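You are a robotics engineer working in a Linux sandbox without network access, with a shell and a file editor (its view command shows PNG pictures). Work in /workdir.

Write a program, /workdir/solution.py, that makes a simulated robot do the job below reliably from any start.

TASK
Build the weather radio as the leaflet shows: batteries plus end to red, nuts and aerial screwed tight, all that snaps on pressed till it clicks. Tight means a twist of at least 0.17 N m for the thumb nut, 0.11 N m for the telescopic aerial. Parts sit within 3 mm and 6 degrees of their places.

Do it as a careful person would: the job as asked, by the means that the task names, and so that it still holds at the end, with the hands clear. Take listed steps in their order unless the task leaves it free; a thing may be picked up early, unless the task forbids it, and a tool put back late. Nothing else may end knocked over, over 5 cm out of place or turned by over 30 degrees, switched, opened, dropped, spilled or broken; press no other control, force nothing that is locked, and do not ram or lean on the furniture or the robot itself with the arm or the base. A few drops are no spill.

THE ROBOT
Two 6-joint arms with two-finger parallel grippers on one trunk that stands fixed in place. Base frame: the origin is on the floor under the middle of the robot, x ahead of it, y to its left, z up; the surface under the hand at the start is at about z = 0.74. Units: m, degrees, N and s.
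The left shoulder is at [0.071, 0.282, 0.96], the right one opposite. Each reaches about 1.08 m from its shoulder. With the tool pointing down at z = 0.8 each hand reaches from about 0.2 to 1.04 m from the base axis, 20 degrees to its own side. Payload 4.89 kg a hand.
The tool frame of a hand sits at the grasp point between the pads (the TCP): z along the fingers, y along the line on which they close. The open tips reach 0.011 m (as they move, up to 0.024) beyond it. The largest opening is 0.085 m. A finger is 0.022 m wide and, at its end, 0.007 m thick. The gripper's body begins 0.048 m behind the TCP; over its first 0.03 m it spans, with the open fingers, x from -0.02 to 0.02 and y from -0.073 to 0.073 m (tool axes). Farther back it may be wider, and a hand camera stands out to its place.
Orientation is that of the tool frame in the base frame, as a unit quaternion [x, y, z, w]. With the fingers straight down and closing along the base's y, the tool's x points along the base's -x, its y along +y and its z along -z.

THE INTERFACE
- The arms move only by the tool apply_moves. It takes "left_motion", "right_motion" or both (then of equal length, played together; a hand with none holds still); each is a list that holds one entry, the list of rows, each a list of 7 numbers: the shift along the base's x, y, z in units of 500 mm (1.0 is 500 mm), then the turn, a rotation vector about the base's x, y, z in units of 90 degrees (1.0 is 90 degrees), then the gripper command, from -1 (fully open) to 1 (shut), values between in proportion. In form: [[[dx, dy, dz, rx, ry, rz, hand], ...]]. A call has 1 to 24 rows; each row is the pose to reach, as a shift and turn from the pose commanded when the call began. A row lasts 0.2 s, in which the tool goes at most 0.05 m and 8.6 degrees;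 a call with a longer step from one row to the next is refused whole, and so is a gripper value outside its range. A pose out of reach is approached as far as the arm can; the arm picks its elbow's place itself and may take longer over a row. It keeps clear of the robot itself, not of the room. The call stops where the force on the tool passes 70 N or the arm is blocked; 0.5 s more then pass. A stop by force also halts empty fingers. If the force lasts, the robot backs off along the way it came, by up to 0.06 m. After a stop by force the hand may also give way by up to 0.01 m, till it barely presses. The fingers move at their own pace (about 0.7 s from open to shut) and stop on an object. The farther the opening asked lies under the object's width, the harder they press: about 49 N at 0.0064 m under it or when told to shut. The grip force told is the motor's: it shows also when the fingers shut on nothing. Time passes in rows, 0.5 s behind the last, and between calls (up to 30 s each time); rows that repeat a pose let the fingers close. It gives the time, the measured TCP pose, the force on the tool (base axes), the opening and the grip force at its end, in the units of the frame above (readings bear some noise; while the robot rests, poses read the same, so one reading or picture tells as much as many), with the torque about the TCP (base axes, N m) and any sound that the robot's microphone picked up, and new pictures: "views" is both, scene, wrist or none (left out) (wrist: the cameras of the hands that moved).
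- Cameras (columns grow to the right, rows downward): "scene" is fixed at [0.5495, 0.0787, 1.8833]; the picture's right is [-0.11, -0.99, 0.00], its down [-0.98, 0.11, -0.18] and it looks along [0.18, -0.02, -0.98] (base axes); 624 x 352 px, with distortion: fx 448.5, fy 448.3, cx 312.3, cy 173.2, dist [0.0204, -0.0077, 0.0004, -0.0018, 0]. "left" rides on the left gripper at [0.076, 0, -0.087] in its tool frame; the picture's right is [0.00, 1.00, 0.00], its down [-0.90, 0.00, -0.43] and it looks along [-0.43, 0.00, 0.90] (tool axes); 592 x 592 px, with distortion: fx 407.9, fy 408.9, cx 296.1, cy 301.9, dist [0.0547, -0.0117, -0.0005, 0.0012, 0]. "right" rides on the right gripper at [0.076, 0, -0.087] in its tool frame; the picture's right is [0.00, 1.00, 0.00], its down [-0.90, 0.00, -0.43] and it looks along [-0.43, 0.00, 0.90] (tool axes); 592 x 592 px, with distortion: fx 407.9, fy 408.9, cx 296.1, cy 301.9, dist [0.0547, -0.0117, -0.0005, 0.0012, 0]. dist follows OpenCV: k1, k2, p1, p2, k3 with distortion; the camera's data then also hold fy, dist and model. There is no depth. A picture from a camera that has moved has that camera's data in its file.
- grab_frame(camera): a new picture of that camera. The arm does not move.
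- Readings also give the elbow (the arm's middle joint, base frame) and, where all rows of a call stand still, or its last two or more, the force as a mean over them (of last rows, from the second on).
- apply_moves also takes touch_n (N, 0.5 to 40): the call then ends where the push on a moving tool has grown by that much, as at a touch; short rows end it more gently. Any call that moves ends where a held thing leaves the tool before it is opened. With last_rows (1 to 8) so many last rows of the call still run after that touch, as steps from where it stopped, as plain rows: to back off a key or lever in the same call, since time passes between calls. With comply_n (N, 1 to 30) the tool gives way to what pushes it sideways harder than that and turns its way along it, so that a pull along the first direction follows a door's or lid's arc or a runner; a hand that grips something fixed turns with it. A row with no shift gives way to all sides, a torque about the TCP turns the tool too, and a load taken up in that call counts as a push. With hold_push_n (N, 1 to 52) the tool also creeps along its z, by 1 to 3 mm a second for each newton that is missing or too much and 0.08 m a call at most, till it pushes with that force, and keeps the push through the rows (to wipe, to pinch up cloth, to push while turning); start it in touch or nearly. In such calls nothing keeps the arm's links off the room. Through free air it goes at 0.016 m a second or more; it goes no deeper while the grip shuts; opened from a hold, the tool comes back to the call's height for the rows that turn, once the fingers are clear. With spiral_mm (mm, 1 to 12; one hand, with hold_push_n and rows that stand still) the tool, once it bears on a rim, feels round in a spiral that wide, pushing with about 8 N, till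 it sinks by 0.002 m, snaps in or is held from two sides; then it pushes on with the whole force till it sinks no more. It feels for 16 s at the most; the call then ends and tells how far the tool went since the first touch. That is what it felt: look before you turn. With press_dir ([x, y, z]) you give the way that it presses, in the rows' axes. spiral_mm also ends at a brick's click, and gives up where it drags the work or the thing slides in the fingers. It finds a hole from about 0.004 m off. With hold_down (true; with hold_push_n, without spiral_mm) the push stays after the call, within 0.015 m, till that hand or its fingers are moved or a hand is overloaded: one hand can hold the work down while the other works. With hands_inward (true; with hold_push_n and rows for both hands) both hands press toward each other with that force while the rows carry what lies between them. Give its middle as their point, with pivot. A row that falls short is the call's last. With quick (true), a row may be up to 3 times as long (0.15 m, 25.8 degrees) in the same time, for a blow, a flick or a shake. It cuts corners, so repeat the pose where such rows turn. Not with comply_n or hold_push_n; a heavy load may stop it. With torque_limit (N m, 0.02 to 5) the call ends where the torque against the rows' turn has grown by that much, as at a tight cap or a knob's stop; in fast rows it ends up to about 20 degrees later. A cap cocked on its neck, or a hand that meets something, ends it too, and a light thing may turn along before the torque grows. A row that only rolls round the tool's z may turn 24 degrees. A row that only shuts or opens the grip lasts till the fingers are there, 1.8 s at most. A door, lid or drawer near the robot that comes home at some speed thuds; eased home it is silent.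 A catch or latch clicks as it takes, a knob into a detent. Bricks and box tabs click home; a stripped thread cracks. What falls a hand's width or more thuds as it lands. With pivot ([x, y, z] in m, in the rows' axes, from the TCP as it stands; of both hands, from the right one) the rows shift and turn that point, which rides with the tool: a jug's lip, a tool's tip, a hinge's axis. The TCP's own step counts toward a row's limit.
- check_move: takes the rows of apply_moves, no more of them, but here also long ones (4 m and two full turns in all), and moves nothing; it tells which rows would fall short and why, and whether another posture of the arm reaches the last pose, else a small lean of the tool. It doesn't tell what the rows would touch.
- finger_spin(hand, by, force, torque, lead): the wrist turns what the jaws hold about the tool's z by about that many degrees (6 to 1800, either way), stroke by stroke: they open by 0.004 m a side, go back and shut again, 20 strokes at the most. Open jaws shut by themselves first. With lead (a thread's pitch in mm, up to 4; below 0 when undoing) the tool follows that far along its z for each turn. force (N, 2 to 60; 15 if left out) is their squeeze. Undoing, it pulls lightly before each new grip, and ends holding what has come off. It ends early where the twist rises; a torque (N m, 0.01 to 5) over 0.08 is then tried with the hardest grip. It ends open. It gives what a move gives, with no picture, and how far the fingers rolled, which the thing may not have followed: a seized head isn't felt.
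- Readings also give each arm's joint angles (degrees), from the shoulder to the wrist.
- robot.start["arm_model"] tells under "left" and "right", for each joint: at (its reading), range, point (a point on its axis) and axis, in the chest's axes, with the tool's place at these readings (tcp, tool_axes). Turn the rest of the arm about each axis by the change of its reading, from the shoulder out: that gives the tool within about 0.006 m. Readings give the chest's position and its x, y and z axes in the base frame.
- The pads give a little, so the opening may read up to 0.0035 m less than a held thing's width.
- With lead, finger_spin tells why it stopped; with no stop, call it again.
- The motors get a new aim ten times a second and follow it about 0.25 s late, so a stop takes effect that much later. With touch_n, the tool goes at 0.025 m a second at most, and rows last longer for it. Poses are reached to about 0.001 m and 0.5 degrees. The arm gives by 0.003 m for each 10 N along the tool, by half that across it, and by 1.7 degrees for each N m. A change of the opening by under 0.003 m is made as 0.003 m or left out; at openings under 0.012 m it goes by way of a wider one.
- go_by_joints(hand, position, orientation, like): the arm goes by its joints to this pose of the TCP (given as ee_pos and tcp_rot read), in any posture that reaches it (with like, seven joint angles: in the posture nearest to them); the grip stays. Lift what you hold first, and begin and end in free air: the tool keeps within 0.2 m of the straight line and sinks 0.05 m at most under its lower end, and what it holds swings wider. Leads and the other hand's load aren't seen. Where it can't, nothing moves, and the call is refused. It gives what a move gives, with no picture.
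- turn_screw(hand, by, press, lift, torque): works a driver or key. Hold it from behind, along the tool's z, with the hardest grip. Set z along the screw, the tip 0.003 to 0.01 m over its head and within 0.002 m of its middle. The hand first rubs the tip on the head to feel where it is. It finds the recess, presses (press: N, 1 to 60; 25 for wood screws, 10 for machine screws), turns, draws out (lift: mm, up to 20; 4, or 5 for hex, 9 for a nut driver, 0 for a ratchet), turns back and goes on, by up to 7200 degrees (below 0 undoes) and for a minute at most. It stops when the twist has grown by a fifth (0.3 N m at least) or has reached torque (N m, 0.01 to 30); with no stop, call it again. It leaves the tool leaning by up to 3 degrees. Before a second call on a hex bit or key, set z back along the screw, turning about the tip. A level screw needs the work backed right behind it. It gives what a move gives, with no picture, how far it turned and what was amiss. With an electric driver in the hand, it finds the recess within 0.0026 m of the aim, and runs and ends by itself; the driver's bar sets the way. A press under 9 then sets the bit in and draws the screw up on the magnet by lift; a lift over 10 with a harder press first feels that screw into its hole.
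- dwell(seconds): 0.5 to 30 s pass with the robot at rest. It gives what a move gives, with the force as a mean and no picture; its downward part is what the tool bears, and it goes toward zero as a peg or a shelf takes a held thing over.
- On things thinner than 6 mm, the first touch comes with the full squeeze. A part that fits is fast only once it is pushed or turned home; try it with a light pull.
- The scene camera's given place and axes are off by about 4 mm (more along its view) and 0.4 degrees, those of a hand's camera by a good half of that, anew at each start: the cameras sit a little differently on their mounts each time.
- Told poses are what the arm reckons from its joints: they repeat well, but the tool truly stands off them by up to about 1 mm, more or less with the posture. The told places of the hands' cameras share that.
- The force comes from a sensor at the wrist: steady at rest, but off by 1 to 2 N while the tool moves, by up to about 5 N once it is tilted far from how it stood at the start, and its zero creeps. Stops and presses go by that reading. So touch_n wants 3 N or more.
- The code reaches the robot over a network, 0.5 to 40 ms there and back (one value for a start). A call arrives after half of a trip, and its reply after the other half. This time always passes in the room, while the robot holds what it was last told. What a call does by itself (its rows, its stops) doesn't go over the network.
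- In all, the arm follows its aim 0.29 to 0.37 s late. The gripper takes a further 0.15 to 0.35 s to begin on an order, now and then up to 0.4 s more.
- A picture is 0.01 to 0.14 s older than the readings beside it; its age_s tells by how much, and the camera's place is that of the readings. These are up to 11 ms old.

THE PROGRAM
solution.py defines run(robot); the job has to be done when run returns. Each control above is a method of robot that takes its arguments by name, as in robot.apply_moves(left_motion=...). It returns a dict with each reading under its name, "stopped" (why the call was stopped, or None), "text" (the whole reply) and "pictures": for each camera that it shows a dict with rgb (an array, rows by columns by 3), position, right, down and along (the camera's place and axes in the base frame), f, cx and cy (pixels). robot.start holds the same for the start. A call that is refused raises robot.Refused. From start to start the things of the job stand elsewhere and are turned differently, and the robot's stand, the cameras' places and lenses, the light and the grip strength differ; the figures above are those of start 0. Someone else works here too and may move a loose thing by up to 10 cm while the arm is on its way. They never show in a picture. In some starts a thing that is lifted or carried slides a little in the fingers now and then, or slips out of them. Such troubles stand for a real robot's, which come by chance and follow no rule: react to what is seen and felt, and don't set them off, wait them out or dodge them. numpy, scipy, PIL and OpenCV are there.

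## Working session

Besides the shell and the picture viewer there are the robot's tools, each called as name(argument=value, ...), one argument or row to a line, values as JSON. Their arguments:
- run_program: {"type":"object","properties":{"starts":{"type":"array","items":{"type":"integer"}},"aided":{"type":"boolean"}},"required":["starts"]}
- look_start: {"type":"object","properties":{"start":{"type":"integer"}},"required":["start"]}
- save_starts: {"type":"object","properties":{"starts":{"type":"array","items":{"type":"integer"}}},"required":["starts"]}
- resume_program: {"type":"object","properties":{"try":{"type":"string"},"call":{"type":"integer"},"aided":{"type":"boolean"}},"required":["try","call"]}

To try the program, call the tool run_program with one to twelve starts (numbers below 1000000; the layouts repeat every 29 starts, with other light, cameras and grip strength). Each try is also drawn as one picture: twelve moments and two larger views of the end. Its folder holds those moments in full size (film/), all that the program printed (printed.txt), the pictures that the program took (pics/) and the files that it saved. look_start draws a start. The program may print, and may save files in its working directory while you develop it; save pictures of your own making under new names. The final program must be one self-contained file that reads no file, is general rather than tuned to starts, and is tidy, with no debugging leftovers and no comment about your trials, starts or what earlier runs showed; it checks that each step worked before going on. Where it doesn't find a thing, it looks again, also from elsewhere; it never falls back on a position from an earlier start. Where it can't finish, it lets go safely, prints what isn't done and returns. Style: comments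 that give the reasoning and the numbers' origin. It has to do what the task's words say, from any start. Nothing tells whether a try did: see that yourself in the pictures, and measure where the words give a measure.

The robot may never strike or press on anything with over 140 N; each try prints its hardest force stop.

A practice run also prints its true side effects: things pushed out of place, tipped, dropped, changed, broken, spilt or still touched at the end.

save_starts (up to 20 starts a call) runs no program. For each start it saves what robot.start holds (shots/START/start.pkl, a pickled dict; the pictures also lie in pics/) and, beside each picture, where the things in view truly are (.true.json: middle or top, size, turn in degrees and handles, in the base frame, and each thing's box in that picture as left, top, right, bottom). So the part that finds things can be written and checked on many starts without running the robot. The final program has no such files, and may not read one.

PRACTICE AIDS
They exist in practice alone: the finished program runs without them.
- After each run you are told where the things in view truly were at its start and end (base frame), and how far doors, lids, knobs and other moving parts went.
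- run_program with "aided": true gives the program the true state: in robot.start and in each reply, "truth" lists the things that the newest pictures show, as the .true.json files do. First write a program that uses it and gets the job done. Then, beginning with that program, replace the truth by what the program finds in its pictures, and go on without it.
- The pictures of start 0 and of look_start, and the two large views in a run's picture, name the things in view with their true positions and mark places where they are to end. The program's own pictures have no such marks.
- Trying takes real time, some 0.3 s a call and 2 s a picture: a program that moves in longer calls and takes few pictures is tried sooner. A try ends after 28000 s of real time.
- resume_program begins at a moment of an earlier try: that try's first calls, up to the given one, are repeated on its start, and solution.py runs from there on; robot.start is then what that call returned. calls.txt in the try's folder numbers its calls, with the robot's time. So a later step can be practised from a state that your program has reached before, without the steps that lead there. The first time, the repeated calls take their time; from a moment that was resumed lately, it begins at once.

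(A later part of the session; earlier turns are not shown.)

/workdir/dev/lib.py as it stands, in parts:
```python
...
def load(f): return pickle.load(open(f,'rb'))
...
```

```bash
cd /workdir && cat dev/x.py dev/e6.py dev/e7.py dev/e8.py dev/e9.py dev/e10.py dev/mk.py; ls runs; ls runs/008_start0 | head -50
```

```text
# experiment helpers (start 0)
import pickle
M1=@M1@
def topcol(v):
    im=v.rgb[::4,::4].reshape(-1,3); r,g,b=im.T+1
    m=(r/g>0.9)&(r/g<1.3)&(b/g>0.65)&(b/g<1.15)&(g>70)
    return np.median(im[m],0)
def yawof(T): return np.degrees(np.arctan2(T[1,0],T[0,0]))
def P(x,y,yw,z=.74): return pose([x,y,z])@spin(Z,yw)
def mm(*a): return pose(np.array(a)*MM)
def go(a,T):
    if not a.reaches(T,0): print('UNREACH',T[:3,3],a.solve(T)[1],np.degrees(a.solve(T)[0]))
    if not a.follow(a.sweep(a.T,T)): print('go stopped',a.text[:300])
def shot(a,name=None):
    r=a.robot.grab_frame(camera=a.side); p=r['pictures'][a.side]
    if name: d=dict(p); d['T']=a.T; d['opening']=a.opening; d['truth']=r.get('truth'); pickle.dump(d,open(name+'.pkl','wb'))
    v=View(p); v.balance(topcol(v)); v.T=v.told@np.array(M1[a.side=='right']); v.fing=(Shape(*finger_shape(a.opening),spacing=50),a.T.copy()); return v
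def st(a,tag,ref=None):
    t=a.text; snd=[l for l in t.split('\n') if any(k in l.lower() for k in ('sound','click','heard','microph','stopp','spiral','sank','felt'))]
    p=a.T[:3,3] if ref is None else carry(inverse(ref),a.T[:3,3])
    print(f'  {tag}: {np.round(p*1000,1)} F {a.force} w {a.opening}',snd)
def rel(A,B):
    D=inverse(A)@B; return f'{np.round(D[:3,3]*1000,1)} {np.round(turn_between(np.eye(4),D),1)}'
def head(a,p): return np.degrees(np.arctan2(p[1]-a.base[1],p[0]-a.base[0]))
def park(a): go(a,pose([0.45,0.45*a.out,1.05])@tool_turn())
KNOWN=('time_s','left_','right_','chest','left joints','right joints')
def st(a,tag,ref=None):
    snd=[l[:230].replace('the force on the tool changed by as much as was asked; the commanded pose now lies on the row\'s line, as far along as the tool got','touch') for l in a.text.split('\n') if l and not l.startswith(KNOWN)]
    p=a.T[:3,3] if ref is None else carry(inverse(ref),a.T[:3,3])
    tq=[l.split(': ')[1] for l in a.text.split('\n') if l.startswith(a.side+'_wrist_torque')]
    print(f'  {tag}: {np.round(p*1000,1)} F {a.force} tq {tq[0]} w {a.opening}',*snd)
def relax(a,ref=None):
    for k in range(5):
        f=-a.force@a.T[:3,2]
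        if f<2: break
        a.move(a.T@pose([0,0,-f/2200]),0.005); st(a,'relax',ref)
def truth(a,name,near):
    t=a.robot.grab_frame(camera=a.side).get('truth'); t=t['things'] if isinstance(t,dict) else t
    t=[x for x in t if x['name']==name]
    return min(t,key=lambda x:np.linalg.norm(np.array(x['centre'][:2])-near)) if t else None
FLAT=[.01,.01,.001,1e-4,1e-4,.1]
def pick(a,name,shape,F,K,G,w,leeway=FLAT,up=0.07):
    """F: rest frame; part = F@K; tool = F@G"""
    print(name); a.asked=w
    go(a,raised(F@G,up+0.03)); a.move(raised(F@G,up)); v=shot(a,name+'_a')
    a.move(raised(F@G,0.03)); v2=shot(a,name+'_b')
    T2,sh=fit([v,v2],shape,F@K,leeway,[v.fing]); print('  fit',rel(F,T2@inverse(K)),round(sh,2)); F=T2@inverse(K)
    a.move(F@G,0.008); a.set_fingers(0); st(a,'grip'); H=inverse(a.T)@F@K
    a.move(raised(a.T,0.03),0.01); a.move(raised(a.T,up-0.03)); v=shot(a,name+'_h')
    T2,sh=fit([v],shape,a.T@H,[.003,.003,.003,.05,.05,.05],[v.fing]); print('  inhand',rel(H,inverse(a.T)@T2),round(sh,2))
def place(a,name,S,wrel,forces=(8,15,25,40),high=0.08,over=0.025,pull=True,**kw):
    ref=pose(S[:3,3])
    go(a,raised(S,high)); a.move(raised(S,over)); shot(a,name+'_s')
    a.move(raised(S,-0.004),0.003,touch_n=4); st(a,'touch',ref)
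    for f in forces:
        a.follow([a.T]*6,hold_push_n=f,**kw); st(a,f'push {f}',ref)
    relax(a,ref)
    if pull:
        a.move(raised(a.T,0.003),0.001,touch_n=4); st(a,'pull',ref)
        a.move(raised(S,-0.004),0.003,touch_n=5); st(a,'down',ref); relax(a,ref)
    a.set_fingers(wrel); st(a,'open',ref); a.move(raised(a.T,0.07)); shot(a,name+'_e')
C=P(.8150,.0445,-90.2)
def press(a,name,top,R,forces=(10,20,25,30,35,40,45,50)):
    a.asked=0; S=pose(top+tip_reach(0)*Z)@R; ref=pose(S[:3,3])
    go(a,raised(S,.04)); a.set_fingers(0); a.move(raised(S,.008)); a.move(raised(S,-.004),.003,touch_n=4); st(a,name+' touch',ref)
    for f in forces:
        a.follow([a.T]*6,hold_push_n=f); st(a,f'push {f}',ref)
        if 'heard' in a.text: break
    a.move(raised(a.T,.06))
def run(robot):
    L,R=Arm(robot,'left'),Arm(robot,'right'); I=np.eye(4); RD=[.01,.01,.001,1e-4,1e-4,1e-4]
    G=mm(0,0,36)@tool_turn(0)
    pick(L,'cap',CAP,P(.725,.232,0),I,G,0.05,RD)
    place(L,'cap',C@mm(45,-58,46)@spin(Z,90)@G,0.038,high=0.06,forces=(8,),pull=False)
    press(L,'cap',carry(C,np.array([45,-58,75])*MM),tool_turn(0))
    G=mm(0,0,118)@tool_turn(0,12)@mm(0,0,-24.6)
    go(L,P(.664,-.2,-45,.98)@tool_turn(0,12))
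    pick(L,'aer',AERIAL,P(.664,-.248,-45,.748),I,G,0.03,[.01,.01,.001,.02,.02,1e-4],up=0.05)
    a=L; go(a,raised(a.T,.03))
    S=C@mm(-122,62,46)@spin(Z,70)@G; ref=pose(S[:3,3])
    go(a,raised(S,.06)); a.move(raised(S,.025)); shot(a,'aer_s')
    a.move(raised(S,-0.004),0.003,touch_n=4); st(a,'touch',ref)
    a.follow([a.T]*6,hold_push_n=6); st(a,'push',ref); relax(a,ref)
    a.set_fingers(.03); a.move(raised(a.T,.04)); print(truth(a,'telescopic aerial',S[:2,3]))
    S=C@mm(-122,62,52)@spin(Z,70)@mm(0,0,114+24.6)@tool_turn(); a.move(raised(S,.03)); shot(a,'aer_s2'); a.set_fingers(0.018); a.move(S,.01)
    for k in range(5):
        r=robot.finger_spin(hand='left',by=1440,force=15,torque=0.14,lead=1.0); a.read(r); st(a,'spin',ref); print({k:v for k,v in r.items() if not k.startswith(('left','right','chest','text','truth'))})
        t=truth(a,'telescopic aerial',S[:2,3]); print(t)
        if 'stopped' in a.text: break
    a.set_fingers(0); st(a,'shut',ref)
    for k in range(6):
        a.move(a.T@spin(Z,4)); st(a,'twist',ref)
    a.set_fingers(.03);  st(a,'open',ref); a.move(raised(a.T,.04)); shot(a,'aer_e'); print(truth(a,'telescopic aerial',S[:2,3]))
    park(a)
    G=mm(0,0,27.5)@tool_turn(0); a=R; a.asked=.04
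    S=C@mm(45,-13,46)@spin(Z,200)@G; ref=pose(S[:3,3])
    go(a,raised(S,.07)); a.move(S,.01)
    r=robot.finger_spin(hand='right',by=720,force=15,torque=0.22,lead=1.0); a.read(r); st(a,'spin',ref)
    a.set_fingers(0); st(a,'shut',ref)
    for k in range(6):
        a.move(a.T@spin(Z,1.5)); st(a,'twist',ref)
        if abs(float(a.text.split('right_wrist_torque: [')[1].split(']')[0].split(',')[2]))>.4: break
    a.set_fingers(.04);  st(a,'open',ref); a.move(raised(a.T,.07)); park(a)
def tz(a): return float(a.text.split(a.side+'_wrist_torque: [')[1].split(']')[0].split(',')[2])
def run(robot):
    L,R=Arm(robot,'left'),Arm(robot,'right'); I=np.eye(4); a=L; L.asked=.03
    vs=[]
    for hd in (-90,0,90):
        go(a,P(.85,.14,hd,.88)@tool_turn()); vs.append(shot(a))
    C2,sh=fit(vs,PANEL,C@mm(0,0,42),FLAT); C2=C2@mm(0,0,-42); print('panel',rel(C,C2),sh)
    go(L,P(.664,-.2,-45,.98)@tool_turn(0,12))
    G=mm(0,0,84+24.6)@tool_turn()
    go(L,P(.664,-.248,-45,.92)@tool_turn(0,12))
    a.asked=.03; go(a,P(.664,-.248,-45,.895)@tool_turn()); a.move(P(.664,-.248,-45,.748)@G,.01); a.set_fingers(0); st(a,'grip')
    H=inverse(a.T)@P(.664,-.248,-45,.748)
    a.move(raised(a.T,.03),.01); go(a,P(.7,-.1,-45,.93)@tool_turn()); v=shot(a,'aer_h')
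    T2,sh=fit([v],AERIAL,a.T@H,[.003,.003,.001,.05,.05,1e-4],[v.fing]); print('  inhand',rel(H,inverse(a.T)@T2),round(sh,2))
    S=C2@mm(-122,62,46)@spin(Z,70)@G; ref=pose(S[:3,3])
    go(a,raised(S,.03)); a.move(raised(S,.016)); shot(a,'aer_s')
    a.move(raised(S,-0.004),0.003,touch_n=4); st(a,'touch',ref)
    a.follow([a.T]*6,hold_push_n=6); st(a,'push',ref); shot(a,'aer_s2')
    if a.T[2,3]-S[2,3]>.009:
        a.follow([a.T]*6,hold_push_n=8,spiral_mm=3); st(a,'spiral',ref); shot(a,'aer_s3')
    for k in range(3):
        a.follow([a.T@spin(Z,15*i) for i in range(1,5)],hold_push_n=5); st(a,'turn60',ref)
    relax(a,ref)
    for k in range(5):
        r=robot.finger_spin(hand='left',by=1440,force=15,torque=0.14,lead=1.0); a.read(r); st(a,'spin',ref)
        t=truth(a,'telescopic aerial',S[:2,3]); print(t)
        if 'stopped' in a.text: break
    a.set_fingers(0); st(a,'shut',ref)
    for k in range(6):
        a.move(a.T@spin(Z,6)); st(a,'twist',ref)
    print(truth(a,'telescopic aerial',S[:2,3]))
    a.set_fingers(.02);  st(a,'open',ref); a.move(raised(a.T,.032)); a.set_fingers(0); st(a,'ball',ref)
    for k in range(6):
        a.move(a.T@spin(Z,6)); st(a,'twist',ref)
    a.set_fingers(.02); shot(a,'aer_e'); print(truth(a,'telescopic aerial',S[:2,3]))
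def tz(a): return float(a.text.split(a.side+'_wrist_torque: [')[1].split(']')[0].split(',')[2])
def mean_tz(a,n=4):
    t=[]
    for k in range(n): a.follow([a.T]); t.append(tz(a))
    return t
def run(robot):
    L,R=Arm(robot,'left'),Arm(robot,'right'); a=L; a.asked=.04
    a.move(raised(a.T,.03)); go(a,P(.75,.25,0,.98)@tool_turn())
    A=pose([.880,.168,.786+.027]); S=A@tool_turn(-30,60,180); print(np.degrees(a.solve(S)[0]))
    S=A@tool_turn(-60,60,180); print(np.degrees(a.solve(S)[0]))
    go(a,S@mm(0,0,-100)); v=shot(a,'t_a'); a.move(S@mm(0,0,-50)); v2=shot(a,'t_b')
    T0=P(.880,.168,0,.786); T2,sh=fit([v,v2],AERIAL,T0,[.003,.003,1e-4,1e-4,1e-4,1e-4],[v.fing]); print(rel(T0,T2),sh)
    S=pose(T2[:3,3]-T0[:3,3])@S
    a.move(S,.01); print('zero',mean_tz(a)); a.set_fingers(0); st(a,'shut'); print(mean_tz(a))
    for k in range(14):
        a.move(twisted(a.T,np.r_[0,0,0,0,0,np.radians(-2)],a.T[:3,3])); st(a,'twist'); print(mean_tz(a,3), turn_between(S,a.T)[2],truth(a,'telescopic aerial',S[:2,3])['yaw'],(truth(a,'radio panel',S[:2,3]) or {}).get('yaw') if k%4==0 else '')
    a.set_fingers(.04); a.move(a.T@mm(0,0,-80))
def tz(a): return float(a.text.split(a.side+'_wrist_torque: [')[1].split(']')[0].split(',')[2])
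def ty(a,name,near):
    t=a.robot.apply_moves(left_motion=[[[0,0,0,0,0,0,1]]],views='none').get('truth')
    return truth(a,name,near)['yaw']
def run(robot):
    L,R=Arm(robot,'left'),Arm(robot,'right'); a=L; a.asked=.04
    a.move(raised(a.T,.03)); go(a,P(.75,.25,0,.98)@tool_turn())
    A=pose([.880,.168,.786+.027]); S=A@tool_turn(-10,55,180)@spin(Z,0)
    S=A@tool_turn(-35,55,180)
    go(a,S@mm(0,0,-100)); a.move(S,.02)
    for j in range(3):
        st(a,'free'); a.set_fingers(0); st(a,'shut')
        for k in range(3):
            B=a.T; a.follow([twisted(B,np.r_[0,0,0,0,0,np.radians(-2*i)],S[:3,3]) for i in range(1,6)],**({'comply_n':2} if j==1 else {})); st(a,'twist'); print(turn_between(S,a.T)[2],truth(a,'telescopic aerial',S[:2,3])['yaw'])
        a.set_fingers(.03); st(a,'open'); a.move(S)
    a.set_fingers(.04); a.move(a.T@mm(0,0,-120)); 
    go(a,P(.7,.2,0,.98)@tool_turn(-90))
    S=P(.807,.169,0,.786+.0275)@tool_turn(0)
    go(a,raised(S,.17)@mm(30,0,0)); a.move(raised(S,.05)); a.move(S,.01); st(a,'free'); a.set_fingers(0); st(a,'shut')
    for k in range(10):
        a.follow([a.T@spin(Z,1.5),a.T@spin(Z,3)]); st(a,'twist')
        if k%2: print(turn_between(S,a.T)[2],truth(a,'thumb nut',S[:2,3])['yaw'])
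    a.set_fingers(.035); a.move(raised(a.T,.05))
SWEET=np.array([-np.sin(np.radians(13.5)),0,np.cos(np.radians(13.5))]); EYE=np.array([.076,0,-.087])
def vp(a,target,dist,lean,roll):
    R=tool_turn(head(a,target),lean,roll); return pose(target-R[:3,:3]@(EYE+dist*SWEET))@R
def snap(a,name):
    r=a.robot.grab_frame(camera=a.side); d=dict(r['pictures'][a.side]); d['T']=a.T; d['opening']=a.opening; d['truth']=r.get('truth'); d['side']=a.side
    pickle.dump(d,open(name+'.pkl','wb')); t=d['truth']; return t['things'] if isinstance(t,dict) else t
def run(robot):
    L,R=Arm(robot,'left'),Arm(robot,'right'); seen=[]
    pickle.dump(robot.start,open('start.pkl','wb'))
    park(R); ch=[t for t in robot.start['truth'] if t['name']=='radio chassis'] if not isinstance(robot.start['truth'],dict) else []
    for a,ys in ((L,(.36,.10)),(R,(-.40,-.14))):
        for k,(x,y) in enumerate([(.7,ys[0]),(.98,ys[0]),(.98,ys[1]),(.7,ys[1])]):
            go(a,vp(a,np.array([x,y,.74]),.38,15,150*a.out)); seen+=snap(a,f'{a.side}_s{k}')
        c=np.array([t for t in seen+ch if t['name']=='radio chassis'][0]['centre'])
        for k,(roll,lean,dist) in enumerate([(90,15,.27),(0,0,.27),(-90,15,.22)]):
            while not a.reaches(vp(a,c,dist,lean,roll*a.out)): lean+=5
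            go(a,vp(a,c,dist,lean,roll*a.out)); snap(a,f'{a.side}_c{k}')
        if a is L: park(a)
import sys,glob,pickle,numpy as np
s=''.join(open(f).read() for f in sorted(glob.glob('/workdir/src/[a-e]_*.py')))
s+=open('/workdir/dev/x.py').read().replace('@M1@',repr([m.tolist() for m in pickle.load(open('/workdir/dev/M1.pkl','rb'))]))
s+=open('/workdir/dev/'+sys.argv[1]).read()
open('/workdir/solution.py','w').write(s)
002_start1
004_start0
005_start0
006_start0
007_start0
008_start0
009_start0
010_start0
011_start0
012_start0
013_start0
014_start0
015_start0
016_start29
016_start30
016_start31
016_start32
016_start33
016_start34
016_start35
016_start36
016_start37
016_start38
016_start39
016_start40
017_start41
017_start42
017_start43
017_start44
017_start45
017_start46
017_start47
017_start48
017_start49
017_start50
017_start51
017_start52
018_start53
018_start54
018_start55
018_start56
018_start57
board_a.pkl
board_b.pkl
board_e.pkl
board_h.pkl
board_s.pkl
calls.txt
dyn_a.pkl
dyn_b.pkl
dyn_e.pkl
dyn_h.pkl
dyn_s.pkl
film
film.png
pics
printed.txt
solution.py
spk_a.pkl
spk_b.pkl
spk_e.pkl
spk_h.pkl
spk_s.pkl
```

```bash
cd /workdir/dev && export OPENBLAS_NUM_THREADS=1 && (python s4.py $(seq 0 14) > /tmp/a.txt & python s4.py $(seq 15 28) > /tmp/b.txt; wait); cat /tmp/a.txt /tmp/b.txt
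```

```text
0 15s 0.585 0.505 chass 31, panel 66, lid 82, stand 62, tray 79, tuner 71, louds 52, dynam 66, ferri 75, batte 49, batte 49, batte 43, tunin 50, cap 66, crank 57, thumb 80, thumb 72, small 79, small 79, aeria 49, bulb 51
1 15s 0.585 0.570 chass 33, panel 64, lid 80, stand 55, tray 77, tuner 53, louds 55, dynam 64, ferri 57, batte 51, batte 39, batte 38, tunin 78, cap 55, crank 56, thumb 68, thumb 68, small 80, small 71, aeria 56, bulb 43
2 15s 0.545 0.535 chass 34, panel 61, lid 73, stand 57, tray 76, tuner 54, louds 52, dynam 57, ferri 61, batte 52, batte 46, batte 34, tunin 73, cap 50, crank 60, thumb 69, thumb 65, small 80, small 70, aeria 60, bulb 37
3 15s 0.585 0.500 chass 19, panel 64, lid 69, stand 50, tray 72, tuner 53, louds 50, dynam 64, ferri 42, batte 54, batte 52, batte 50, tunin 64, cap 56, crank 56, thumb 72, thumb 63, small 84, small 77, aeria 60, bulb 36
4 11s 0.555 0.575 chass 46, panel 59, lid 76, stand 36, tray 30, tuner 52, louds 58, dynam 46, ferri 61, batte 53, batte 42, batte 32, tunin 66, cap 50, crank 48, thumb 73, thumb 66, small 84, small 81, aeria 47, bulb 15
5 11s 0.585 0.570 chass 33, panel 68, lid 79, stand 60, tray 68, tuner 58, louds 54, dynam 54, ferri 52, batte 55, batte 48, batte 37, tunin 66, cap 62, crank 69, thumb 79, thumb 67, small 82, small 72, aeria 52, bulb 35
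6 11s 0.545 0.555 chass 32, panel 52, lid 75, stand 60, tray 61, tuner 58, louds 49, dynam 59, ferri 55, batte 65, batte 47, batte 35, tunin 66, cap 63, crank 57, thumb 66, thumb 64, small 80, small 75, aeria 62, bulb 47
7 11s 0.585 0.575 chass 25, panel 59, lid 66, stand 58, tray 65, tuner 62, louds 52, dynam 64, ferri 42, batte 48, batte 47, batte 33, tunin 69, cap 59, crank 48, thumb 75, thumb 57, small 78, small 67, aeria 59, bulb 32
8 11s 0.585 0.575 chass 22, panel 65, lid 68, stand 62, tray 62, tuner 53, louds 48, dynam 49, ferri 71, batte 65, batte 34, batte 34, tunin 69, cap 59, crank 55, thumb 74, thumb 73, small 79, small 74, aeria 43, bulb 33
9 11s 0.540 0.555 chass 25, panel 60, lid 77, stand 60, tray 68, tuner 59, louds 52, dynam 70, ferri 70, batte 53, batte 45, batte 41, tunin 75, cap 64, crank 62, thumb 74, thumb 9 D120, small 79, small 73, aeria 63, bulb 34
10 11s 0.585 0.555 chass 31, panel 67, lid 73, stand 56, tray 74, tuner 56, louds 51, dynam 59, ferri 67, batte 49, batte 48, batte 45, tunin 60, cap 74, crank 61, thumb 74, thumb 69, small 80, small 73, aeria 49, bulb 48
11 11s 0.580 0.560 chass 31, panel 63, lid 85, stand 56, tray 64, tuner 64, louds 55, dynam 50, ferri 65, batte 52, batte 50, batte 49, tunin 71, cap 61, crank 49, thumb 66, thumb 34, small 83, small 76, aeria 55, bulb 47
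12 13s 0.585 0.535 chass 26, panel 52, lid 74, stand 59, tray 77, tuner 57, louds 45, dynam 59, ferri 63, batte 59, batte 56, batte 45, tunin 65, cap 59, crank 50, thumb 83, thumb 75, small 76, small 74, aeria 58, bulb 34
13 14s 0.545 0.560 chass 34, panel 67, lid 71, stand 59, tray 63, tuner 57, louds 49, dynam 56, ferri 44, batte 62, batte 49, batte 34, tunin 59, cap 51, crank 44, thumb 70, thumb 67, small 80, small 67, aeria 54, bulb 47
14 14s 0.630 0.570 chass 28, panel 65, lid 82, stand 58, tray 59, tuner 53, louds 59, dynam 61, ferri 63, batte 50, batte 42, batte 39, tunin 54, cap 57, crank 55, thumb 80, thumb 80, small 79, small 74, aeria 62, bulb 34
15 14s 0.590 0.485 chass 36, panel 67, lid 84, stand 63, tray 71, tuner 59, louds 52, dynam 60, ferri 71, batte 54, batte 44, batte 39, tunin 74, cap 43, crank 46, thumb 80, thumb 71, small 76, small 73, aeria 48, bulb 42
16 14s 0.585 0.548 chass 45, panel 64, lid 82, stand 65, tray 66, tuner 55, louds 53, dynam 56, ferri 47, batte 59, batte 48, batte 47, tunin 53, cap 64, crank 42, thumb 72, thumb 63, small 82, small 70, aeria 52, bulb 30
17 16s 0.550 0.575 chass 37, panel 52, lid 76, stand 57, tray 77, tuner 52, louds 55, dynam 56, ferri 53, batte 58, batte 50, batte 42, tunin 61, cap 54, crank 42, thumb 69, thumb 53, small 64, small 64, aeria 55, bulb 39
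18 14s 0.585 0.570 chass 44, panel 66, lid 79, stand 63, tray 71, tuner 58, louds 53, dynam 60, ferri 68, batte 58, batte 58, batte 47, tunin 76, cap 39, crank 53, thumb 72, thumb 70, small 78, small 74, aeria 61, bulb 37
19 10s 0.585 0.552 chass 45, panel 64, lid 74, stand 62, tray 64, tuner 67, louds 47, dynam 55, ferri 47, batte 55, batte 53, batte 32, tunin 64, cap 65, crank 34, thumb 79, thumb 69, small 76, small 68, aeria 46, bulb 48
20 10s 0.585 0.550 chass 46, panel 68, lid 82, stand 52, tray 76, tuner 61, louds 49, dynam 62, ferri 60, batte 54, batte 54, batte 52, tunin 72, cap 72, crank 59, thumb 80, thumb 68, small 85, small 80, aeria 58, bulb 43
21 10s 0.585 0.500 chass 36, panel 65, lid 78, stand 57, tray 74, tuner 72, louds 53, dynam 58, ferri 72, batte 56, batte 47 D3, batte 46, tunin 79, cap 63, crank 41, thumb 84, thumb 76, small 84, small 74, aeria 61, bulb 37
22 11s 0.530 0.555 chass 46, panel 68, lid 71, stand 57, tray 75, tuner 55, louds 49, dynam 62, ferri 57, batte 55, batte 53, batte 51, tunin 72, cap 58, crank 66, thumb 75, thumb 64, small 83, small 69, aeria 61, bulb 36
23 11s 0.585 0.575 chass 38, panel 62, lid 80, stand 56, tray 75, tuner 53, louds 47, dynam 62, ferri 70, batte 47, batte 46, batte 44, tunin 64, cap 50, crank 58, thumb 73, thumb 70, small 75, small 69, aeria 37, bulb 44
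24 11s 0.585 0.565 chass 35, panel 63, lid 77, stand 58, tray 66, tuner 57, louds 46, dynam 54, ferri 55, batte 47, batte 36, batte 31, tunin 66, cap 47, crank 56, thumb 70, thumb 9 D208, small 75, small 72, aeria 61, bulb 45
25 10s 0.585 0.555 chass 34, panel 64, lid 82, stand 59, tray 78, tuner 57, louds 51, dynam 47, ferri 62, batte 55, batte 45, batte 40, tunin 66, cap 74, crank 56, thumb 73, thumb 72, small 86, small 85, aeria 51, bulb 40
26 11s 0.580 0.565 chass 36, panel 68, lid 81, stand 58, tray 66, tuner 62, louds 55, dynam 59, ferri 59, batte 47, batte 39, batte 32, tunin 68, cap 66, crank 42, thumb 80, thumb 73, small 73, small 71, aeria 54, bulb 46
27 12s 0.585 0.560 chass 28, panel 63, lid 72, stand 53, tray 67, tuner 58, louds 38, dynam 58, ferri 58, batte 54, batte 42, batte 35, tunin 66, cap 62, crank 38, thumb 74, thumb 60, small 75, small 67, aeria 56, bulb 41
28 13s 0.545 0.535 chass 33, panel 61, lid 83, stand 58, tray 81, tuner 60, louds 53, dynam 58, ferri 58, batte 57, batte 52, batte 41, tunin 59, cap 62, crank 57, thumb 67, thumb 65, small 84, small 82, aeria 60, bulb 46
```

View /workdir/start0/pics/000_scene.png

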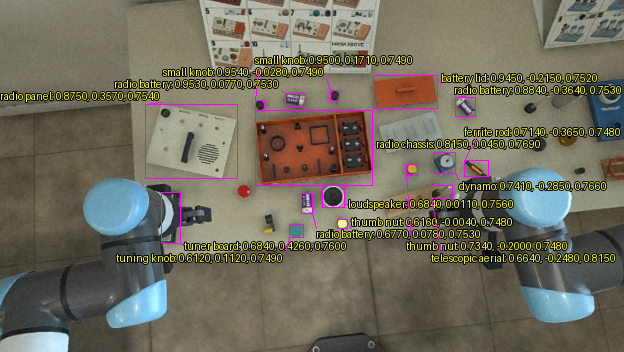

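```bash
cd /workdir && cat dev/e3.py dev/e4.py dev/e5.py; cut -c1-220 runs/011_start0/printed.txt | tail -75
```

```text
def run(robot):
    L,R=Arm(robot,'left'),Arm(robot,'right')
    LY=spin(Y,90); CY=[.01,.01,.002,.1,.1,.1]
    G=mm(0,0,19.6)@tool_turn(0,8,0); G=tool_turn(0,8,0)@mm(0,0,-19.6)
    pick(R,'rod',ROD,P(.714,-.365,44,.748),LY,G,0.035)
    place(R,'rod',C@mm(-34.3,34,26.5)@spin(Z,90)@G,0.023,high=0.06,forces=(8,15,25))
    G=tool_turn(0,0,0)@mm(0,0,-18)
    pick(R,'bat3',BATTERY,P(.884,-.364,33,.753),LY,G,0.045)
    place(R,'bat3',C@mm(102,43.2,26.7)@G,0.032,forces=(8,15,25))
    park(R)
    G=tool_turn(180,0,0)@mm(0,0,-18)
    pick(L,'bat2',BATTERY,P(.677,.078,178,.753),LY,G,0.045)
    place(L,'bat2',C@mm(102,-43.2,26.7)@G,0.032,forces=(8,15,25))
    G=tool_turn(0,0,0)@mm(0,0,-18)
    pick(L,'bat1',BATTERY,P(.953,.077,-106,.753),LY,spin(X,12)@G,0.045,up=0.06)
    place(L,'bat1',C@mm(102,0,26.7)@G,0.032,forces=(8,15,25))
    G=mm(-38.2,22,38)@tool_turn(-90)
    pick(L,'panel',PANEL,P(.875,.357,72)@mm(38.5,0,0),np.eye(4),G,0.04,up=0.1)
    place(L,'panel',C@mm(0,0,42)@G,0.03,high=0.06)
    park(L)
    go(R,P(.85,-.2,0,.95)@tool_turn())
    t=truth(R,'battery lid',np.array([.9,-.2])); print(t)
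    G=mm(0,0,36)@tool_turn(90)
    pick(R,'lid',LID,P(*t['centre'][:2],t['yaw']),np.eye(4),G,0.04)
    p=np.array([0.62,-0.05,1.05]); go(R,P(.8,-.2,90,.95)@tool_turn()); go(R,pose(p)@tool_turn(-45))
    def look(a,target,dist,hd,elev):
        Rm=tool_turn(hd,90-elev-25.5)[:3,:3]; cam=target-dist*Rm@[-0.4305,0,0.9026]; go(a,pose(cam-Rm@[0.076,0,-0.087],Rm))
    look(L,p-[0,0,.025],0.27,-45,0);look(L,p-[0,0,.025],0.2,-45,0); shot(L,'lid_s1'); go(R,pose(p)@tool_turn(45)); shot(L,'lid_s2')
    look(L,p-[0,0,.025],0.2,-45,-45); shot(L,'lid_u'); look(L,p-[0,0,.025],0.3,-45,0); park(L)
    place(R,'lid',C@mm(102.5,0,37)@G,0.03,high=0.06)
    park(R)
def run(robot):
    L,R=Arm(robot,'left'),Arm(robot,'right'); I=np.eye(4); RD=[.01,.01,.001,1e-4,1e-4,1e-4]
    G=mm(0,0,27.5)@tool_turn(0)
    pick(R,'nut1',NUT,P(.734,-.2,20),I,G,0.045,RD)
    S=C@mm(45,-13,46)@spin(Z,200)@G; ref=pose(S[:3,3]); a=R
    go(a,raised(S,.07)); a.move(raised(S,.025)); shot(a,'nut1_s')
    a.move(raised(S,-0.004),0.003,touch_n=4); st(a,'touch',ref)
    a.follow([a.T]*6,hold_push_n=6); st(a,'push',ref)
    for k in range(3):
        a.follow([a.T@spin(Z,15*i) for i in range(1,5)],hold_push_n=6); st(a,'turn60',ref)
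    relax(a,ref)
    for k in range(5):
        a.read(robot.finger_spin(hand='right',by=360,force=15,torque=0.22,lead=1.0)); st(a,'spin',ref); print(a.text if k==0 else '')
        t=truth(a,'thumb nut',S[:2,3]); print(t)
    a.asked=0.04; a.move(raised(a.T,.07)); shot(a,'nut1_e')
    park(R)
    G=mm(0,0,27.5)@tool_turn(0)
    pick(L,'nut2',NUT,P(.616,-.004,0),I,G,0.045,RD)
    S=C@mm(-122,-11,46)@spin(Z,90)@G; ref=pose(S[:3,3]); a=L
    go(a,raised(S,.07)); a.move(raised(S,.025)); shot(a,'nut2_s')
    a.move(raised(S,-0.004),0.003,touch_n=4); st(a,'touch',ref)
    for k in range(3):
        a.read(robot.finger_spin(hand='left',by=1080,force=15,torque=0.22,lead=2.0)); st(a,'spin',ref)
        t=truth(a,'thumb nut',S[:2,3]); print(t)
    a.asked=0.04; a.move(raised(a.T,.07)); shot(a,'nut2_e')
    G=mm(0,0,27)@tool_turn(0)
    pick(L,'tk',TUNING_KNOB,P(.612,.112,90),I,G,0.05,RD)
    place(L,'tk',C@mm(-2,-46,48)@G,0.042,high=0.06)
    pick(L,'k1',SMALL_KNOB,P(.95,.171,-20),I,G,0.04,RD,up=0.06)
    place(L,'k1',C@mm(-52,-46,48)@spin(Z,90)@G,0.028,high=0.06)
    G=tool_turn(0,15)@mm(0,0,-27)@pose()
    G=mm(0,0,5)@tool_turn(0,15)@mm(0,0,-25)
    pick(L,'k2',SMALL_KNOB,P(.954,-.028,-25),I,G,0.04,RD,up=0.06)
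    place(L,'k2',C@mm(-95,-46,48)@spin(Z,0)@G,0.028,high=0.06)
    park(L)
def run(robot):
    L,R=Arm(robot,'left'),Arm(robot,'right'); I=np.eye(4); RD=[.01,.01,.001,1e-4,1e-4,1e-4]
    press(L,'tk',carry(C,np.array([-2,-46,65])*MM),tool_turn(0))
    # crank
    Tc=np.array([[-0.9830201877946863, -0.14352994368369884, -0.1143261372314077, 0.6502954335464964], [-0.11270004666868014, -0.019435782925497785, 0.9934389512310007, 0.16769818081539659], [-0.14481025470931858, 0.9894551054030839, 0.002929935629853693, 0.7493225220204354], [0.0, 0.0, 0.0, 1.0]]); z=Tc[:3,2]; hd=np.degrees(np.arctan2(-z[1],-z[0])); print('hd',hd)
    Tc[2,3]=.751; F=P(*Tc[:2,3],hd,.751); K=inverse(F)@Tc; side=np.sign(K[1,0])
    G=mm(-11.5,side*11,-4)@tool_turn(0,30,0)@mm(0,0,-tip_reach(.044)/MM)
    pick(L,'crank',CRANK,F,K,G,0.065,leeway=[.01,.01,1e-4,1e-3,1e-3,.1])
    H=inverse(G)@K
    best=None
    for yw in range(0,360,10):
        S=P(.70,.36,yw)@inverse(H); c=S[:3,2]@[1,0,0]
        if L.reaches(S) and (best is None or c>best[0]): best=c,yw,S
    print(best); S=best[2]
    go(L,raised(L.T,.08)); place(L,'crank',S,0.06,forces=(),high=.12,pull=False)
    G=mm(0,0,28)@tool_turn(0)
    pick(L,'crank2',CRANK,P(.70,.36,best[1]),I,G if L.reaches(P(.70,.36,best[1])@G) else G@spin(Z,180),0.04)
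    place(L,'crank2',C@mm(20,36,48)@(G if L.reaches(P(.70,.36,best[1])@G) else G@spin(Z,180)),0.03,forces=(8,15),high=.06)
    press(L,'crank',carry(C,np.array([20,36,65])*MM),tool_turn(-90))
    park(L)
    G=mm(0,0,4)@tool_turn(0,15)@mm(0,0,-24.3)
    pick(R,'k2',SMALL_KNOB,P(.954,-.028,25),I,G,0.04,RD,up=0.05)
    place(R,'k2',C@mm(-95,-46,49)@spin(Z,180)@G,0.028,high=0.06,forces=(8,),pull=False)
    press(R,'k2',carry(C,np.array([-95,-46,65])*MM),tool_turn(0))
    # bulb
    Tb=np.array([[0.013673933139856686, 0.5037775577550829, 0.8637251853771606, 0.6322909149160048], [-0.004072383958689227, 0.8638268390077718, -0.5037723770699755, -0.29165473451132434], [-0.9998982144405394, 0.003371129212115704, 0.013863486085955444, 0.7447313857797754], [0.0, 0.0, 0.0, 1.0]]); z=Tb[:3,2]; hd=np.degrees(np.arctan2(-z[1],-z[0])); print('hd',hd)
    F=P(*Tb[:2,3],hd,.747); K=spin(Y,-90)
    G=mm(-25,0,-1.8)@tool_turn(0,23,0)@mm(0,0,-tip_reach(.014)/MM)
    pick(R,'bulb',BULB,F,K,G,0.03,leeway=[.01,.01,1e-4,1e-3,1e-3,.1])
    H=inverse(G)@K
    go(R,raised(R.T,.1))
    S=min((C@mm(45,-58,30)@spin(Z,yw)@inverse(H) for yw in range(0,360,10)),key=lambda S:-S[:3,2]@[1,0.2,0]); ref=pose(S[:3,3]); a=R
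    go(a,raised(S,.15)); a.move(raised(S,.04)); shot(a,'bulb_s'); a.move(raised(S,.024),.005);shot(a,'bulb_s2')
    a.move(raised(S,-.002),.003,touch_n=4); st(a,'touch',ref); shot(a,'bulb_s3')
    a.set_fingers(.02); st(a,'open',ref); shot(a,'bulb_s4'); a.move(raised(a.T,.03),.01); shot(a,'bulb_e'); print(truth(a,'alert lamp',np.zeros(2))); a.move(raised(a.T,.1))
    press(R,'bulb',carry(C,np.array([45,-58,68])*MM),tool_turn(0))
    shot(a,'bulb_e2'); print(truth(a,'alert lamp',np.zeros(2)))
    park(R)
  tk touch: [-0.1  0.1 -0.2] F [-0.3 -0.4  1.3] tq [0.07, -0.02, 0.02] w 0.0 stopped in row 5 (left hand): touch
  push 10: [ 0.1 -0.1 -0.4] F [-1.8  0.  10. ] tq [0.1, 0.06, 0.02] w 0.0
  push 20: [ 0.3 -0.2 -0.6] F [-4.7  1.6 19.5] tq [0.17, 0.14, 0.02] w 0.0
  push 25: [ 0.6 -0.5 -0.7] F [-5.8  2.2 24.7] tq [0.15, 0.19, 0.03] w 0.0
  push 30: [ 0.6 -0.6 -0.9] F [-5.1  2.1 29.7] tq [0.2, 0.17, 0.02] w 0.0
  push 35: [ 0.6 -0.2 -1.8] F [-5.8  2.9 33.4] tq [0.15, 0.23, 0.05] w 0.0 heard: snap
hd -83.43521248481004
crank
  fit [-0.3  0.  -0. ] [ 0.   0.  -0.7] 0.83
  grip: [636.8 188.9 766.5] F [ 1.7 -0.8 -0.4] tq [0.07, 0.18, -0.13] w 0.0435
  inhand [-0.2 -0.7 -1.7] [-0.3 -0.  -1.6] 0.68
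(np.float64(0.8466741313632095), 70, array([[ 4.92140757e-01, -2.02337318e-01,  8.46674131e-01,
         6.87477872e-01],
       [-1.01681635e-01, -9.79315889e-01, -1.74932087e-01,
         3.73819539e-01],
       [ 8.64556719e-01, -1.29687436e-16, -5.02535253e-01,
         7.62586297e-01],
       [ 0.00000000e+00,  0.00000000e+00,  0.00000000e+00,
         1.00000000e+00]]))
  touch: [0.5 0.6 0.4] F [3.2 1.5 2.9] tq [0.03, 0.58, -0.27] w 0.0435 stopped in row 10 (left hand): touch
  open: [0.5 0.6 0.4] F [3.  1.8 2.2] tq [0.01, 0.57, -0.28] w 0.0603
crank2
  fit [ 1.  -1.1 -0.6] [-0.  -0.  -0.5] 0.84
  grip: [701.1 360.6 767.1] F [-0.1 -0.5  0.1] tq [0.08, -0.02, 0.02] w 0.022
  inhand [ 1.2  0.3 -0.3] [ 0.  -1.6 -0.2] 0.72
  touch: [0.2 0.  8.5] F [-0.4 -0.3 -0.3] tq [0.04, -0.04, 0.03] w 0.022 stopped in row 9 (left hand): touch
  push 8: [ 0.8  0.1 -0.4] F [-2.6  0.7  9.2] tq [0.02, -0.07, 0.03] w 0.022
  push 15: [ 0.8  0.2 -0.5] F [-1.6  0.4 15.4] tq [0.06, -0.01, 0.03] w 0.022
  relax: [ 0.5  0.1 -0.3] F [ 0.  -0.8  3.7] tq [0.08, -0.1, 0.03] w 0.022
  relax: [ 0.5  0.1 -0.1] F [-0.2 -0.7  1.1] tq [0.08, -0.05, 0.03] w 0.022
  pull: [0.4 0.3 2.9] F [-0.1 -0.3 -0.1] tq [0.04, 0.01, 0.02] w 0.022
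  down: [-0.   0.1 -0. ] F [0.  0.  0.5] tq [0.1, -0.03, 0.03] w 0.022 stopped in row 3 (left hand): touch
  open: [-0.   0.1 -0. ] F [-0.1 -0.6 -0.1] tq [0.09, 0.0, 0.02] w 0.0295
  crank touch: [-0.4  0.1 -0.6] F [-0.3 -0.4  1.1] tq [0.06, -0.03, 0.03] w 0.0 stopped in row 4 (left hand): touch
  push 10: [ 0.1  0.1 -0.8] F [-2.3  0.7 10.5] tq [0.08, 0.06, 0.03] w 0.0
  push 20: [ 0.4 -0.1 -1.1] F [-4.8  1.8 20.7] tq [0.11, 0.11, 0.03] w 0.0
  push 25: [ 0.3  0.2 -1.9] F [-3.7  1.7 25.5] tq [0.15, 0.14, 0.01] w 0.0 heard: snap
k2
  fit [-0.4 -1.2 -0.4] [ 0. -0.  0.] 0.9
  grip: [948.2 -31.8 766.9] F [-0.3  1.5  0.8] tq [-0.2, 0.0, -0.04] w 0.022
  inhand [0.5 0.1 0.4] [ 0.1 -0.2  0. ] 0.79
  touch: [ 0.2  0.1 -0.5] F [-0.5  0.6  1.5] tq [-0.11, -0.07, 0.02] w 0.022 stopped in row 10 (right hand): touch
  push 8: [ 0.6  1.1 -0.7] F [-0.1  0.4  7.2] tq [-0.12, -0.04, 0.01] w 0.022
  relax: [ 0.7  1.1 -0.7] F [-1.   0.5  4.1] tq [-0.12, -0.03, 0.01] w 0.022
  relax: [ 0.7  0.1 -0.6] F [-0.3  1.1  0.7] tq [-0.12, -0.03, 0.02] w 0.022
  open: [ 0.7  0.1 -0.6] F [-0.3  0.4  0.1] tq [-0.07, -0.02, 0.02] w 0.0276
  k2 touch: [ 0.3 -0.1  1. ] F [0.1 0.1 1.2] tq [-0.02, 0.02, 0.05] w 0.0 stopped in row 5 (right hand): touch
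  push 10: [0.7 0.2 0.8] F [-0.6 -0.2  8.7] tq [-0.05, 0.05, 0.05] w 0.0
  push 20: [0.6 0.8 0.5] F [-1.2 -1.4 20.4] tq [-0.1, 0.05, 0.05] w 0.0
  push 25: [0.8 0.6 0.3] F [-3.4 -0.2 25.7] tq [-0.08, 0.09, 0.04] w 0.0
  push 30: [ 0.5  0.7 -0.6] F [-4.1 -2.9 28.8] tq [-0.13, 0.21, 0.02] w 0.0 heard: snap
hd 149.74689460592634
bulb
  fit [-0.4 -0.6 -0. ] [-0.  -0.  -0.9] 0.76
  grip: [ 662.6 -309.5  767.6] F [ 0.3 -1.2 -0.5] tq [0.15, 0.06, 0.0] w 0.0136
  inhand [ 0.9 -0.6  1.4] [-1.5 -1.4  0. ] 0.6
UNREACH [ 0.73624729 -0.00385481  0.95463599] -1.0 [ 26.56013377  43.94900681  97.86351007  66.09198834 -15.39321573
 173.2887484 ]
  touch: [ 0.5 -0.1  8.1] F [-0.4  3.6  5.1] tq [-0.2, 0.6, -0.56] w 0.0136 stopped in row 8 (right hand): touch
  open: [ 0.5 -0.1  8.2] F [-0.6  3.6  4.4] tq [-0.21, 0.65, -0.58] w 0.02
{'name': 'alert lamp', 'centre': [0.756, 0.001, 0.788], 'size': [0.014, 0.014, 0.034], 'yaw': -176.0, 'tilt': 0, 'foot_top_z': [0.771, 0.805]}
  bulb touch: [ 0.2  0.3 -3. ] F [0.1 0.  0.8] tq [0.0, 0.01, 0.04] w 0.0 stopped in row 4 (right hand): touch
  push 10: [ 0.6  0.5 -3.3] F [ 0.2 -0.5 10.9] tq [0.01, 0.08, 0.03] w 0.0
  push 20: [ 1.2  0.3 -4.4] F [-2.2 -2.6 20.6] tq [-0.05, 0.11, 0.03] w 0.0 heard: snap
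{'name': 'alert lamp', 'centre': [0.757, 0.001, 0.787], 'size': [0.014, 0.014, 0.034], 'yaw': -176.0, 'tilt': 0, 'foot_top_z': [0.77, 0.804]}
```

```bash
cd /workdir && cut -c1-260 runs/012_start0/printed.txt | tail -40; python - <<'E'
import pickle
s=pickle.load(open('/workdir/runs/016_start29/start.pkl','rb'))
print([k for k in s]); print(s['arm_model']['left']); print({k:(v if k!='rgb' else v.shape) for k,v in s['pictures']['scene'].items()})
E
cat dev/s5.py dev/s7.py
```

```text
  grip: [725.8 232.3 775. ] F [-0.4 -0.1  0.3] tq [0.02, -0.05, 0.03] w 0.0295
  inhand [ 1.2  0.3 -2.1] [ 0.2 -1.5  0. ] 0.6
  touch: [ 0.2 -0.1 -0.1] F [-0.3 -0.3  0.7] tq [0.03, -0.04, 0.03] w 0.0295 stopped in row 10 (left hand): touch
  push 8: [ 0.6 -0.2 -0.2] F [-1.9  0.9  7.8] tq [0.05, -0.01, 0.04] w 0.0295
  relax: [ 0.7 -0.2 -0.1] F [-0.7  0.   2.7] tq [0.05, -0.06, 0.04] w 0.0295
  relax: [ 0.6 -0.2 -0.1] F [-0.6 -0.1  0.5] tq [0.03, -0.07, 0.04] w 0.0295
  open: [ 0.6 -0.2 -0.1] F [-0.4 -0.4  0.4] tq [0.07, -0.04, 0.04] w 0.0384
  cap touch: [-0.6  0.1 -3.2] F [-0.7 -0.5  1. ] tq [0.07, -0.09, 0.04] w 0.0 stopped in row 5 (left hand): touch
  push 10: [-0.4  0.1 -3.5] F [-2.4  0.6  9.9] tq [0.13, -0.02, 0.04] w 0.0
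  push 20: [-0.5  0.1 -4.6] F [-4.7  2.  19.5] tq [0.15, 0.14, 0.01] w 0.0 heard: snap
aer
  fit [ 0.2  0.2 -0.5] [-0.3 -0.4 -0. ] 0.47
  grip: [ 660.8 -242.8  889.8] F [ 0.1 -0.8  0.5] tq [0.14, 0.01, 0.01] w 0.0088
  inhand [ 0.7 -0.3 -0.5] [-0.1 -0.1  0. ] 0.57
  touch: [-0.1  0.7 11.7] F [ 0.3 -0.3  0.9] tq [0.06, -0.02, 0.02] w 0.0088 stopped in row 7 (left hand): touch
  push: [ 1.1  0.3 11.7] F [-0.9 -0.5  5.7] tq [0.11, 0.02, 0.03] w 0.0088
  relax: [ 1.1  0.3 11.7] F [-0.4 -0.5  2.7] tq [0.09, -0.05, 0.03] w 0.0088
  relax: [ 0.4  0.2 12.5] F [-0.2 -0.4 -0.1] tq [0.08, 0.02, 0.04] w 0.0088
{'name': 'telescopic aerial', 'centre': [0.82, 0.126, 0.802], 'size': [0.018, 0.018, 0.134], 'yaw': -50.0, 'tilt': 83, 'foot_top_z': [0.783, 0.822]}
  spin: [ 4.5 -1.6  2.6] F [-0.9 -0.2  0.1] tq [0.03, -0.11, 0.03] w 0.0 fingers rolled: 0.0 strokes: 0 stopped: the jaws are shut, and hold nothing
{'stopped': 'the jaws are shut, and hold nothing', 'time_s': 1080.1, 'fingers rolled': 0.0, 'strokes': 0, 'pictures': {}}
{'name': 'telescopic aerial', 'centre': [0.82, 0.126, 0.802], 'size': [0.018, 0.018, 0.134], 'yaw': -50.0, 'tilt': 83, 'foot_top_z': [0.783, 0.822]}
  shut: [ 4.5 -1.6  2.6] F [-0.6 -0.4  0.1] tq [0.06, -0.05, 0.01] w 0.0
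  twist: [ 4.5 -1.7  2.6] F [-0.5 -0.2 -0.4] tq [0.05, -0.06, 0.03] w 0.0
  twist: [ 4.6 -1.7  2.6] F [-0.7  0.   0.5] tq [0.01, -0.1, 0.02] w 0.0
  twist: [ 4.6 -1.6  2.5] F [-0.4 -0.4  0.2] tq [0.08, -0.05, 0.03] w 0.0
  twist: [ 4.6 -1.7  2.5] F [-0.7 -0.2  0.2] tq [0.05, -0.1, 0.01] w 0.0
  twist: [ 4.6 -1.6  2.5] F [-0.5 -0.3  0.2] tq [0.05, -0.07, 0.0] w 0.0
  twist: [ 4.6 -1.6  2.5] F [-0.4 -0.4  0.4] tq [0.07, -0.04, 0.04] w 0.0
  open: [ 4.6 -1.6  2.4] F [-0.6 -0.1  0.1] tq [0.02, -0.06, 0.04] w 0.03
{'name': 'telescopic aerial', 'centre': [0.82, 0.126, 0.802], 'size': [0.018, 0.018, 0.134], 'yaw': -50.0, 'tilt': 83, 'foot_top_z': [0.783, 0.822]}
  spin: [-0.7 -2.2  4. ] F [-0.4 -0.6  0.6] tq [-0.07, 0.16, -0.09] w 0.0248 heard: pop fingers rolled: 182.0 strokes: 3 stopped: it has come off its thread and is still held
  shut: [-0.7 -2.3  4. ] F [ 0.7 -0.2 -0.2] tq [0.09, 0.02, -0.05] w 0.0248
  twist: [-0.7 -2.3  4. ] F [ 0.  -0.4 -0.2] tq [0.02, 0.05, 0.17] w 0.0248
  twist: [-0.8 -2.4  4. ] F [ 0.6 -0.7  0.2] tq [0.03, 0.17, 0.18] w 0.0248
  twist: [-0.8 -2.4  4.1] F [ 0.3 -0.4 -0.2] tq [0.0, 0.09, 0.2] w 0.0244
  twist: [-0.9 -2.5  4.1] F [ 0.8 -0.3  0.4] tq [0.01, 0.1, 0.21] w 0.0244
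  twist: [-1.  -2.5  4.1] F [ 0.1 -0.6  0.1] tq [0.0, 0.11, 0.26] w 0.0244
  twist: [-1.  -2.6  4.1] F [ 0.5 -0.6  0.6] tq [-0.05, 0.21, 0.3] w 0.0244
  open: [-1.  -2.6  4. ] F [0.7 0.1 0. ] tq [-0.01, 0.13, 0.04] w 0.0405
['stopped', 'text', 'time_s', 'left_ee_pos', 'left_tcp_rot', 'left_force', 'left_wrist_torque', 'left_grip_width', 'left_grasp_force', 'left_joint angles', 'left_elbow', 'right_ee_pos', 'right_tcp_rot', 'right_force', 'right_wrist_torque', 'right_grip_width', 'right_grasp_force', 'right_joint angles', 'right_elbow', 'chest position', 'chest axes', 'truth', 'pictures', 'arm_model']
{'at': [12.95, 4.92, 0.0, 99.71, 104.63, 90.01, 12.94], 'range': [[-170.0, 170.0], [-95.0, 112.0], [0.0, 0.0], [2.0, 164.0], [-66.0, 273.0], [-170.0, 170.0], [-175.0, 175.0]], 'point': [[0.06, 0.42, 0.0], [0.0291, 0.2855, 0.0], [0.0291, 0.2855, 0.0], [0.0939, 0.405, 0.4234], [0.4636, 0.32, 0.3245], [0.4351, 0.1962, 0.3245], [0.5326, 0.1738, 0.2245]], 'axis': [[0.0, 0.0, -1.0], [0.2241, 0.9746, 0.0], [0.0, 0.0, 0.0], [0.2241, 0.9746, 0.0], [-0.2241, -0.9746, 0.0], [0.9746, -0.2241, 0.0002], [-0.0003, -0.0001, 1.0]], 'slides': [False, False, False, False, False, False, False], 'tcp': [0.5326, 0.1739, 0.0825], 'tool_axes': [[-1.0, 0.0001, -0.0003], [0.0001, 1.0, 0.0001], [0.0003, 0.0001, -1.0]]}
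{'position': array([0.586 , 0.7416, 1.5906]), 'right': array([-0.9369, -0.3495,  0.    ]), 'down': array([-0.2633,  0.7057, -0.6578]), 'along': array([ 0.2299, -0.6163, -0.7532]), 'f': 349.1, 'cx': 312.3, 'cy': 173.2, 'fy': 348.9, 'dist': array([ 0.0204, -0.0077,  0.0004, -0.0018,  0.    ]), 'model': 'radial', 'age_s': 0.031, 'rgb': (352, 624, 3)}
from lib import *
ims=[]
for spec in sys.argv[2:]:
    l,ks=spec.split(':'); l=int(l); arms,V,Cv=survey_views(l); F,M=load(f'/tmp/found{l}.pkl')
    for a,m in zip(arms,M): a.mount_error=m
    for k in map(int,ks):
        v=V[k]; v.T=v.told@v.arm.mount_error; im=draw(v,[(KINDS[n].shape,T) for n,T in F],1); cv2.putText(im,f'{l}:{k}',(4,16),0,.6,(0,255,255)); ims.append(im[:500])
sheet(ims,int(sys.argv[1]))
from lib import *
ims=[]
for l in range(29):
    arms,V,Cv=survey_views(l); F,M=load(f'/tmp/found{l}.pkl')
    for a,m in zip(arms,M): a.mount_error=m
    for n,T in F:
        if n not in sys.argv[1:]: continue
        sh=KINDS[n].shape; c=carry(T,sh.middle)
        v=min(V,key=lambda v:np.linalg.norm(v.project(c)-(296,260))+1000*(not v.shows(v.project(c)))); v.T=v.told@v.arm.mount_error
        im=draw(v,[(sh,T)],3,90); cv2.putText(im,f'{l}',(4,16),0,.6,(0,255,255)); ims.append(im)
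sheet(ims,10)
```

```bash
cd /workdir/dev && export OPENBLAS_NUM_THREADS=1 && python s7.py bulb crank; grep -h "left the tool" ../runs/*/printed.txt | cut -c1-400 | head; grep -h -o "out of reach.*" ../runs/*/printed.txt | head -3; head -5 ../runs/011_start0/calls.txt | cut -c1-300
```

```text
stopped stopped in row 2 (right hand): the held thing left the tool; the commanded pose is now the measured one
out of reach, approached as far as the arm can: row 1 (row 1: joint 3 at its end (1 is at the shoulder); short by 0.018 m and 6.0 degrees)
out of reach, approached as far as the arm can: row 3 (row 3: joint 6 at its end (1 is at the shoulder); short by 0.0 m and 1.0 degrees)
1 1.9 s apply_moves
2 4.5 s apply_moves
3 5.4 s apply_moves
4 5.4 s grab_frame
5 6.5 s apply_moves
```

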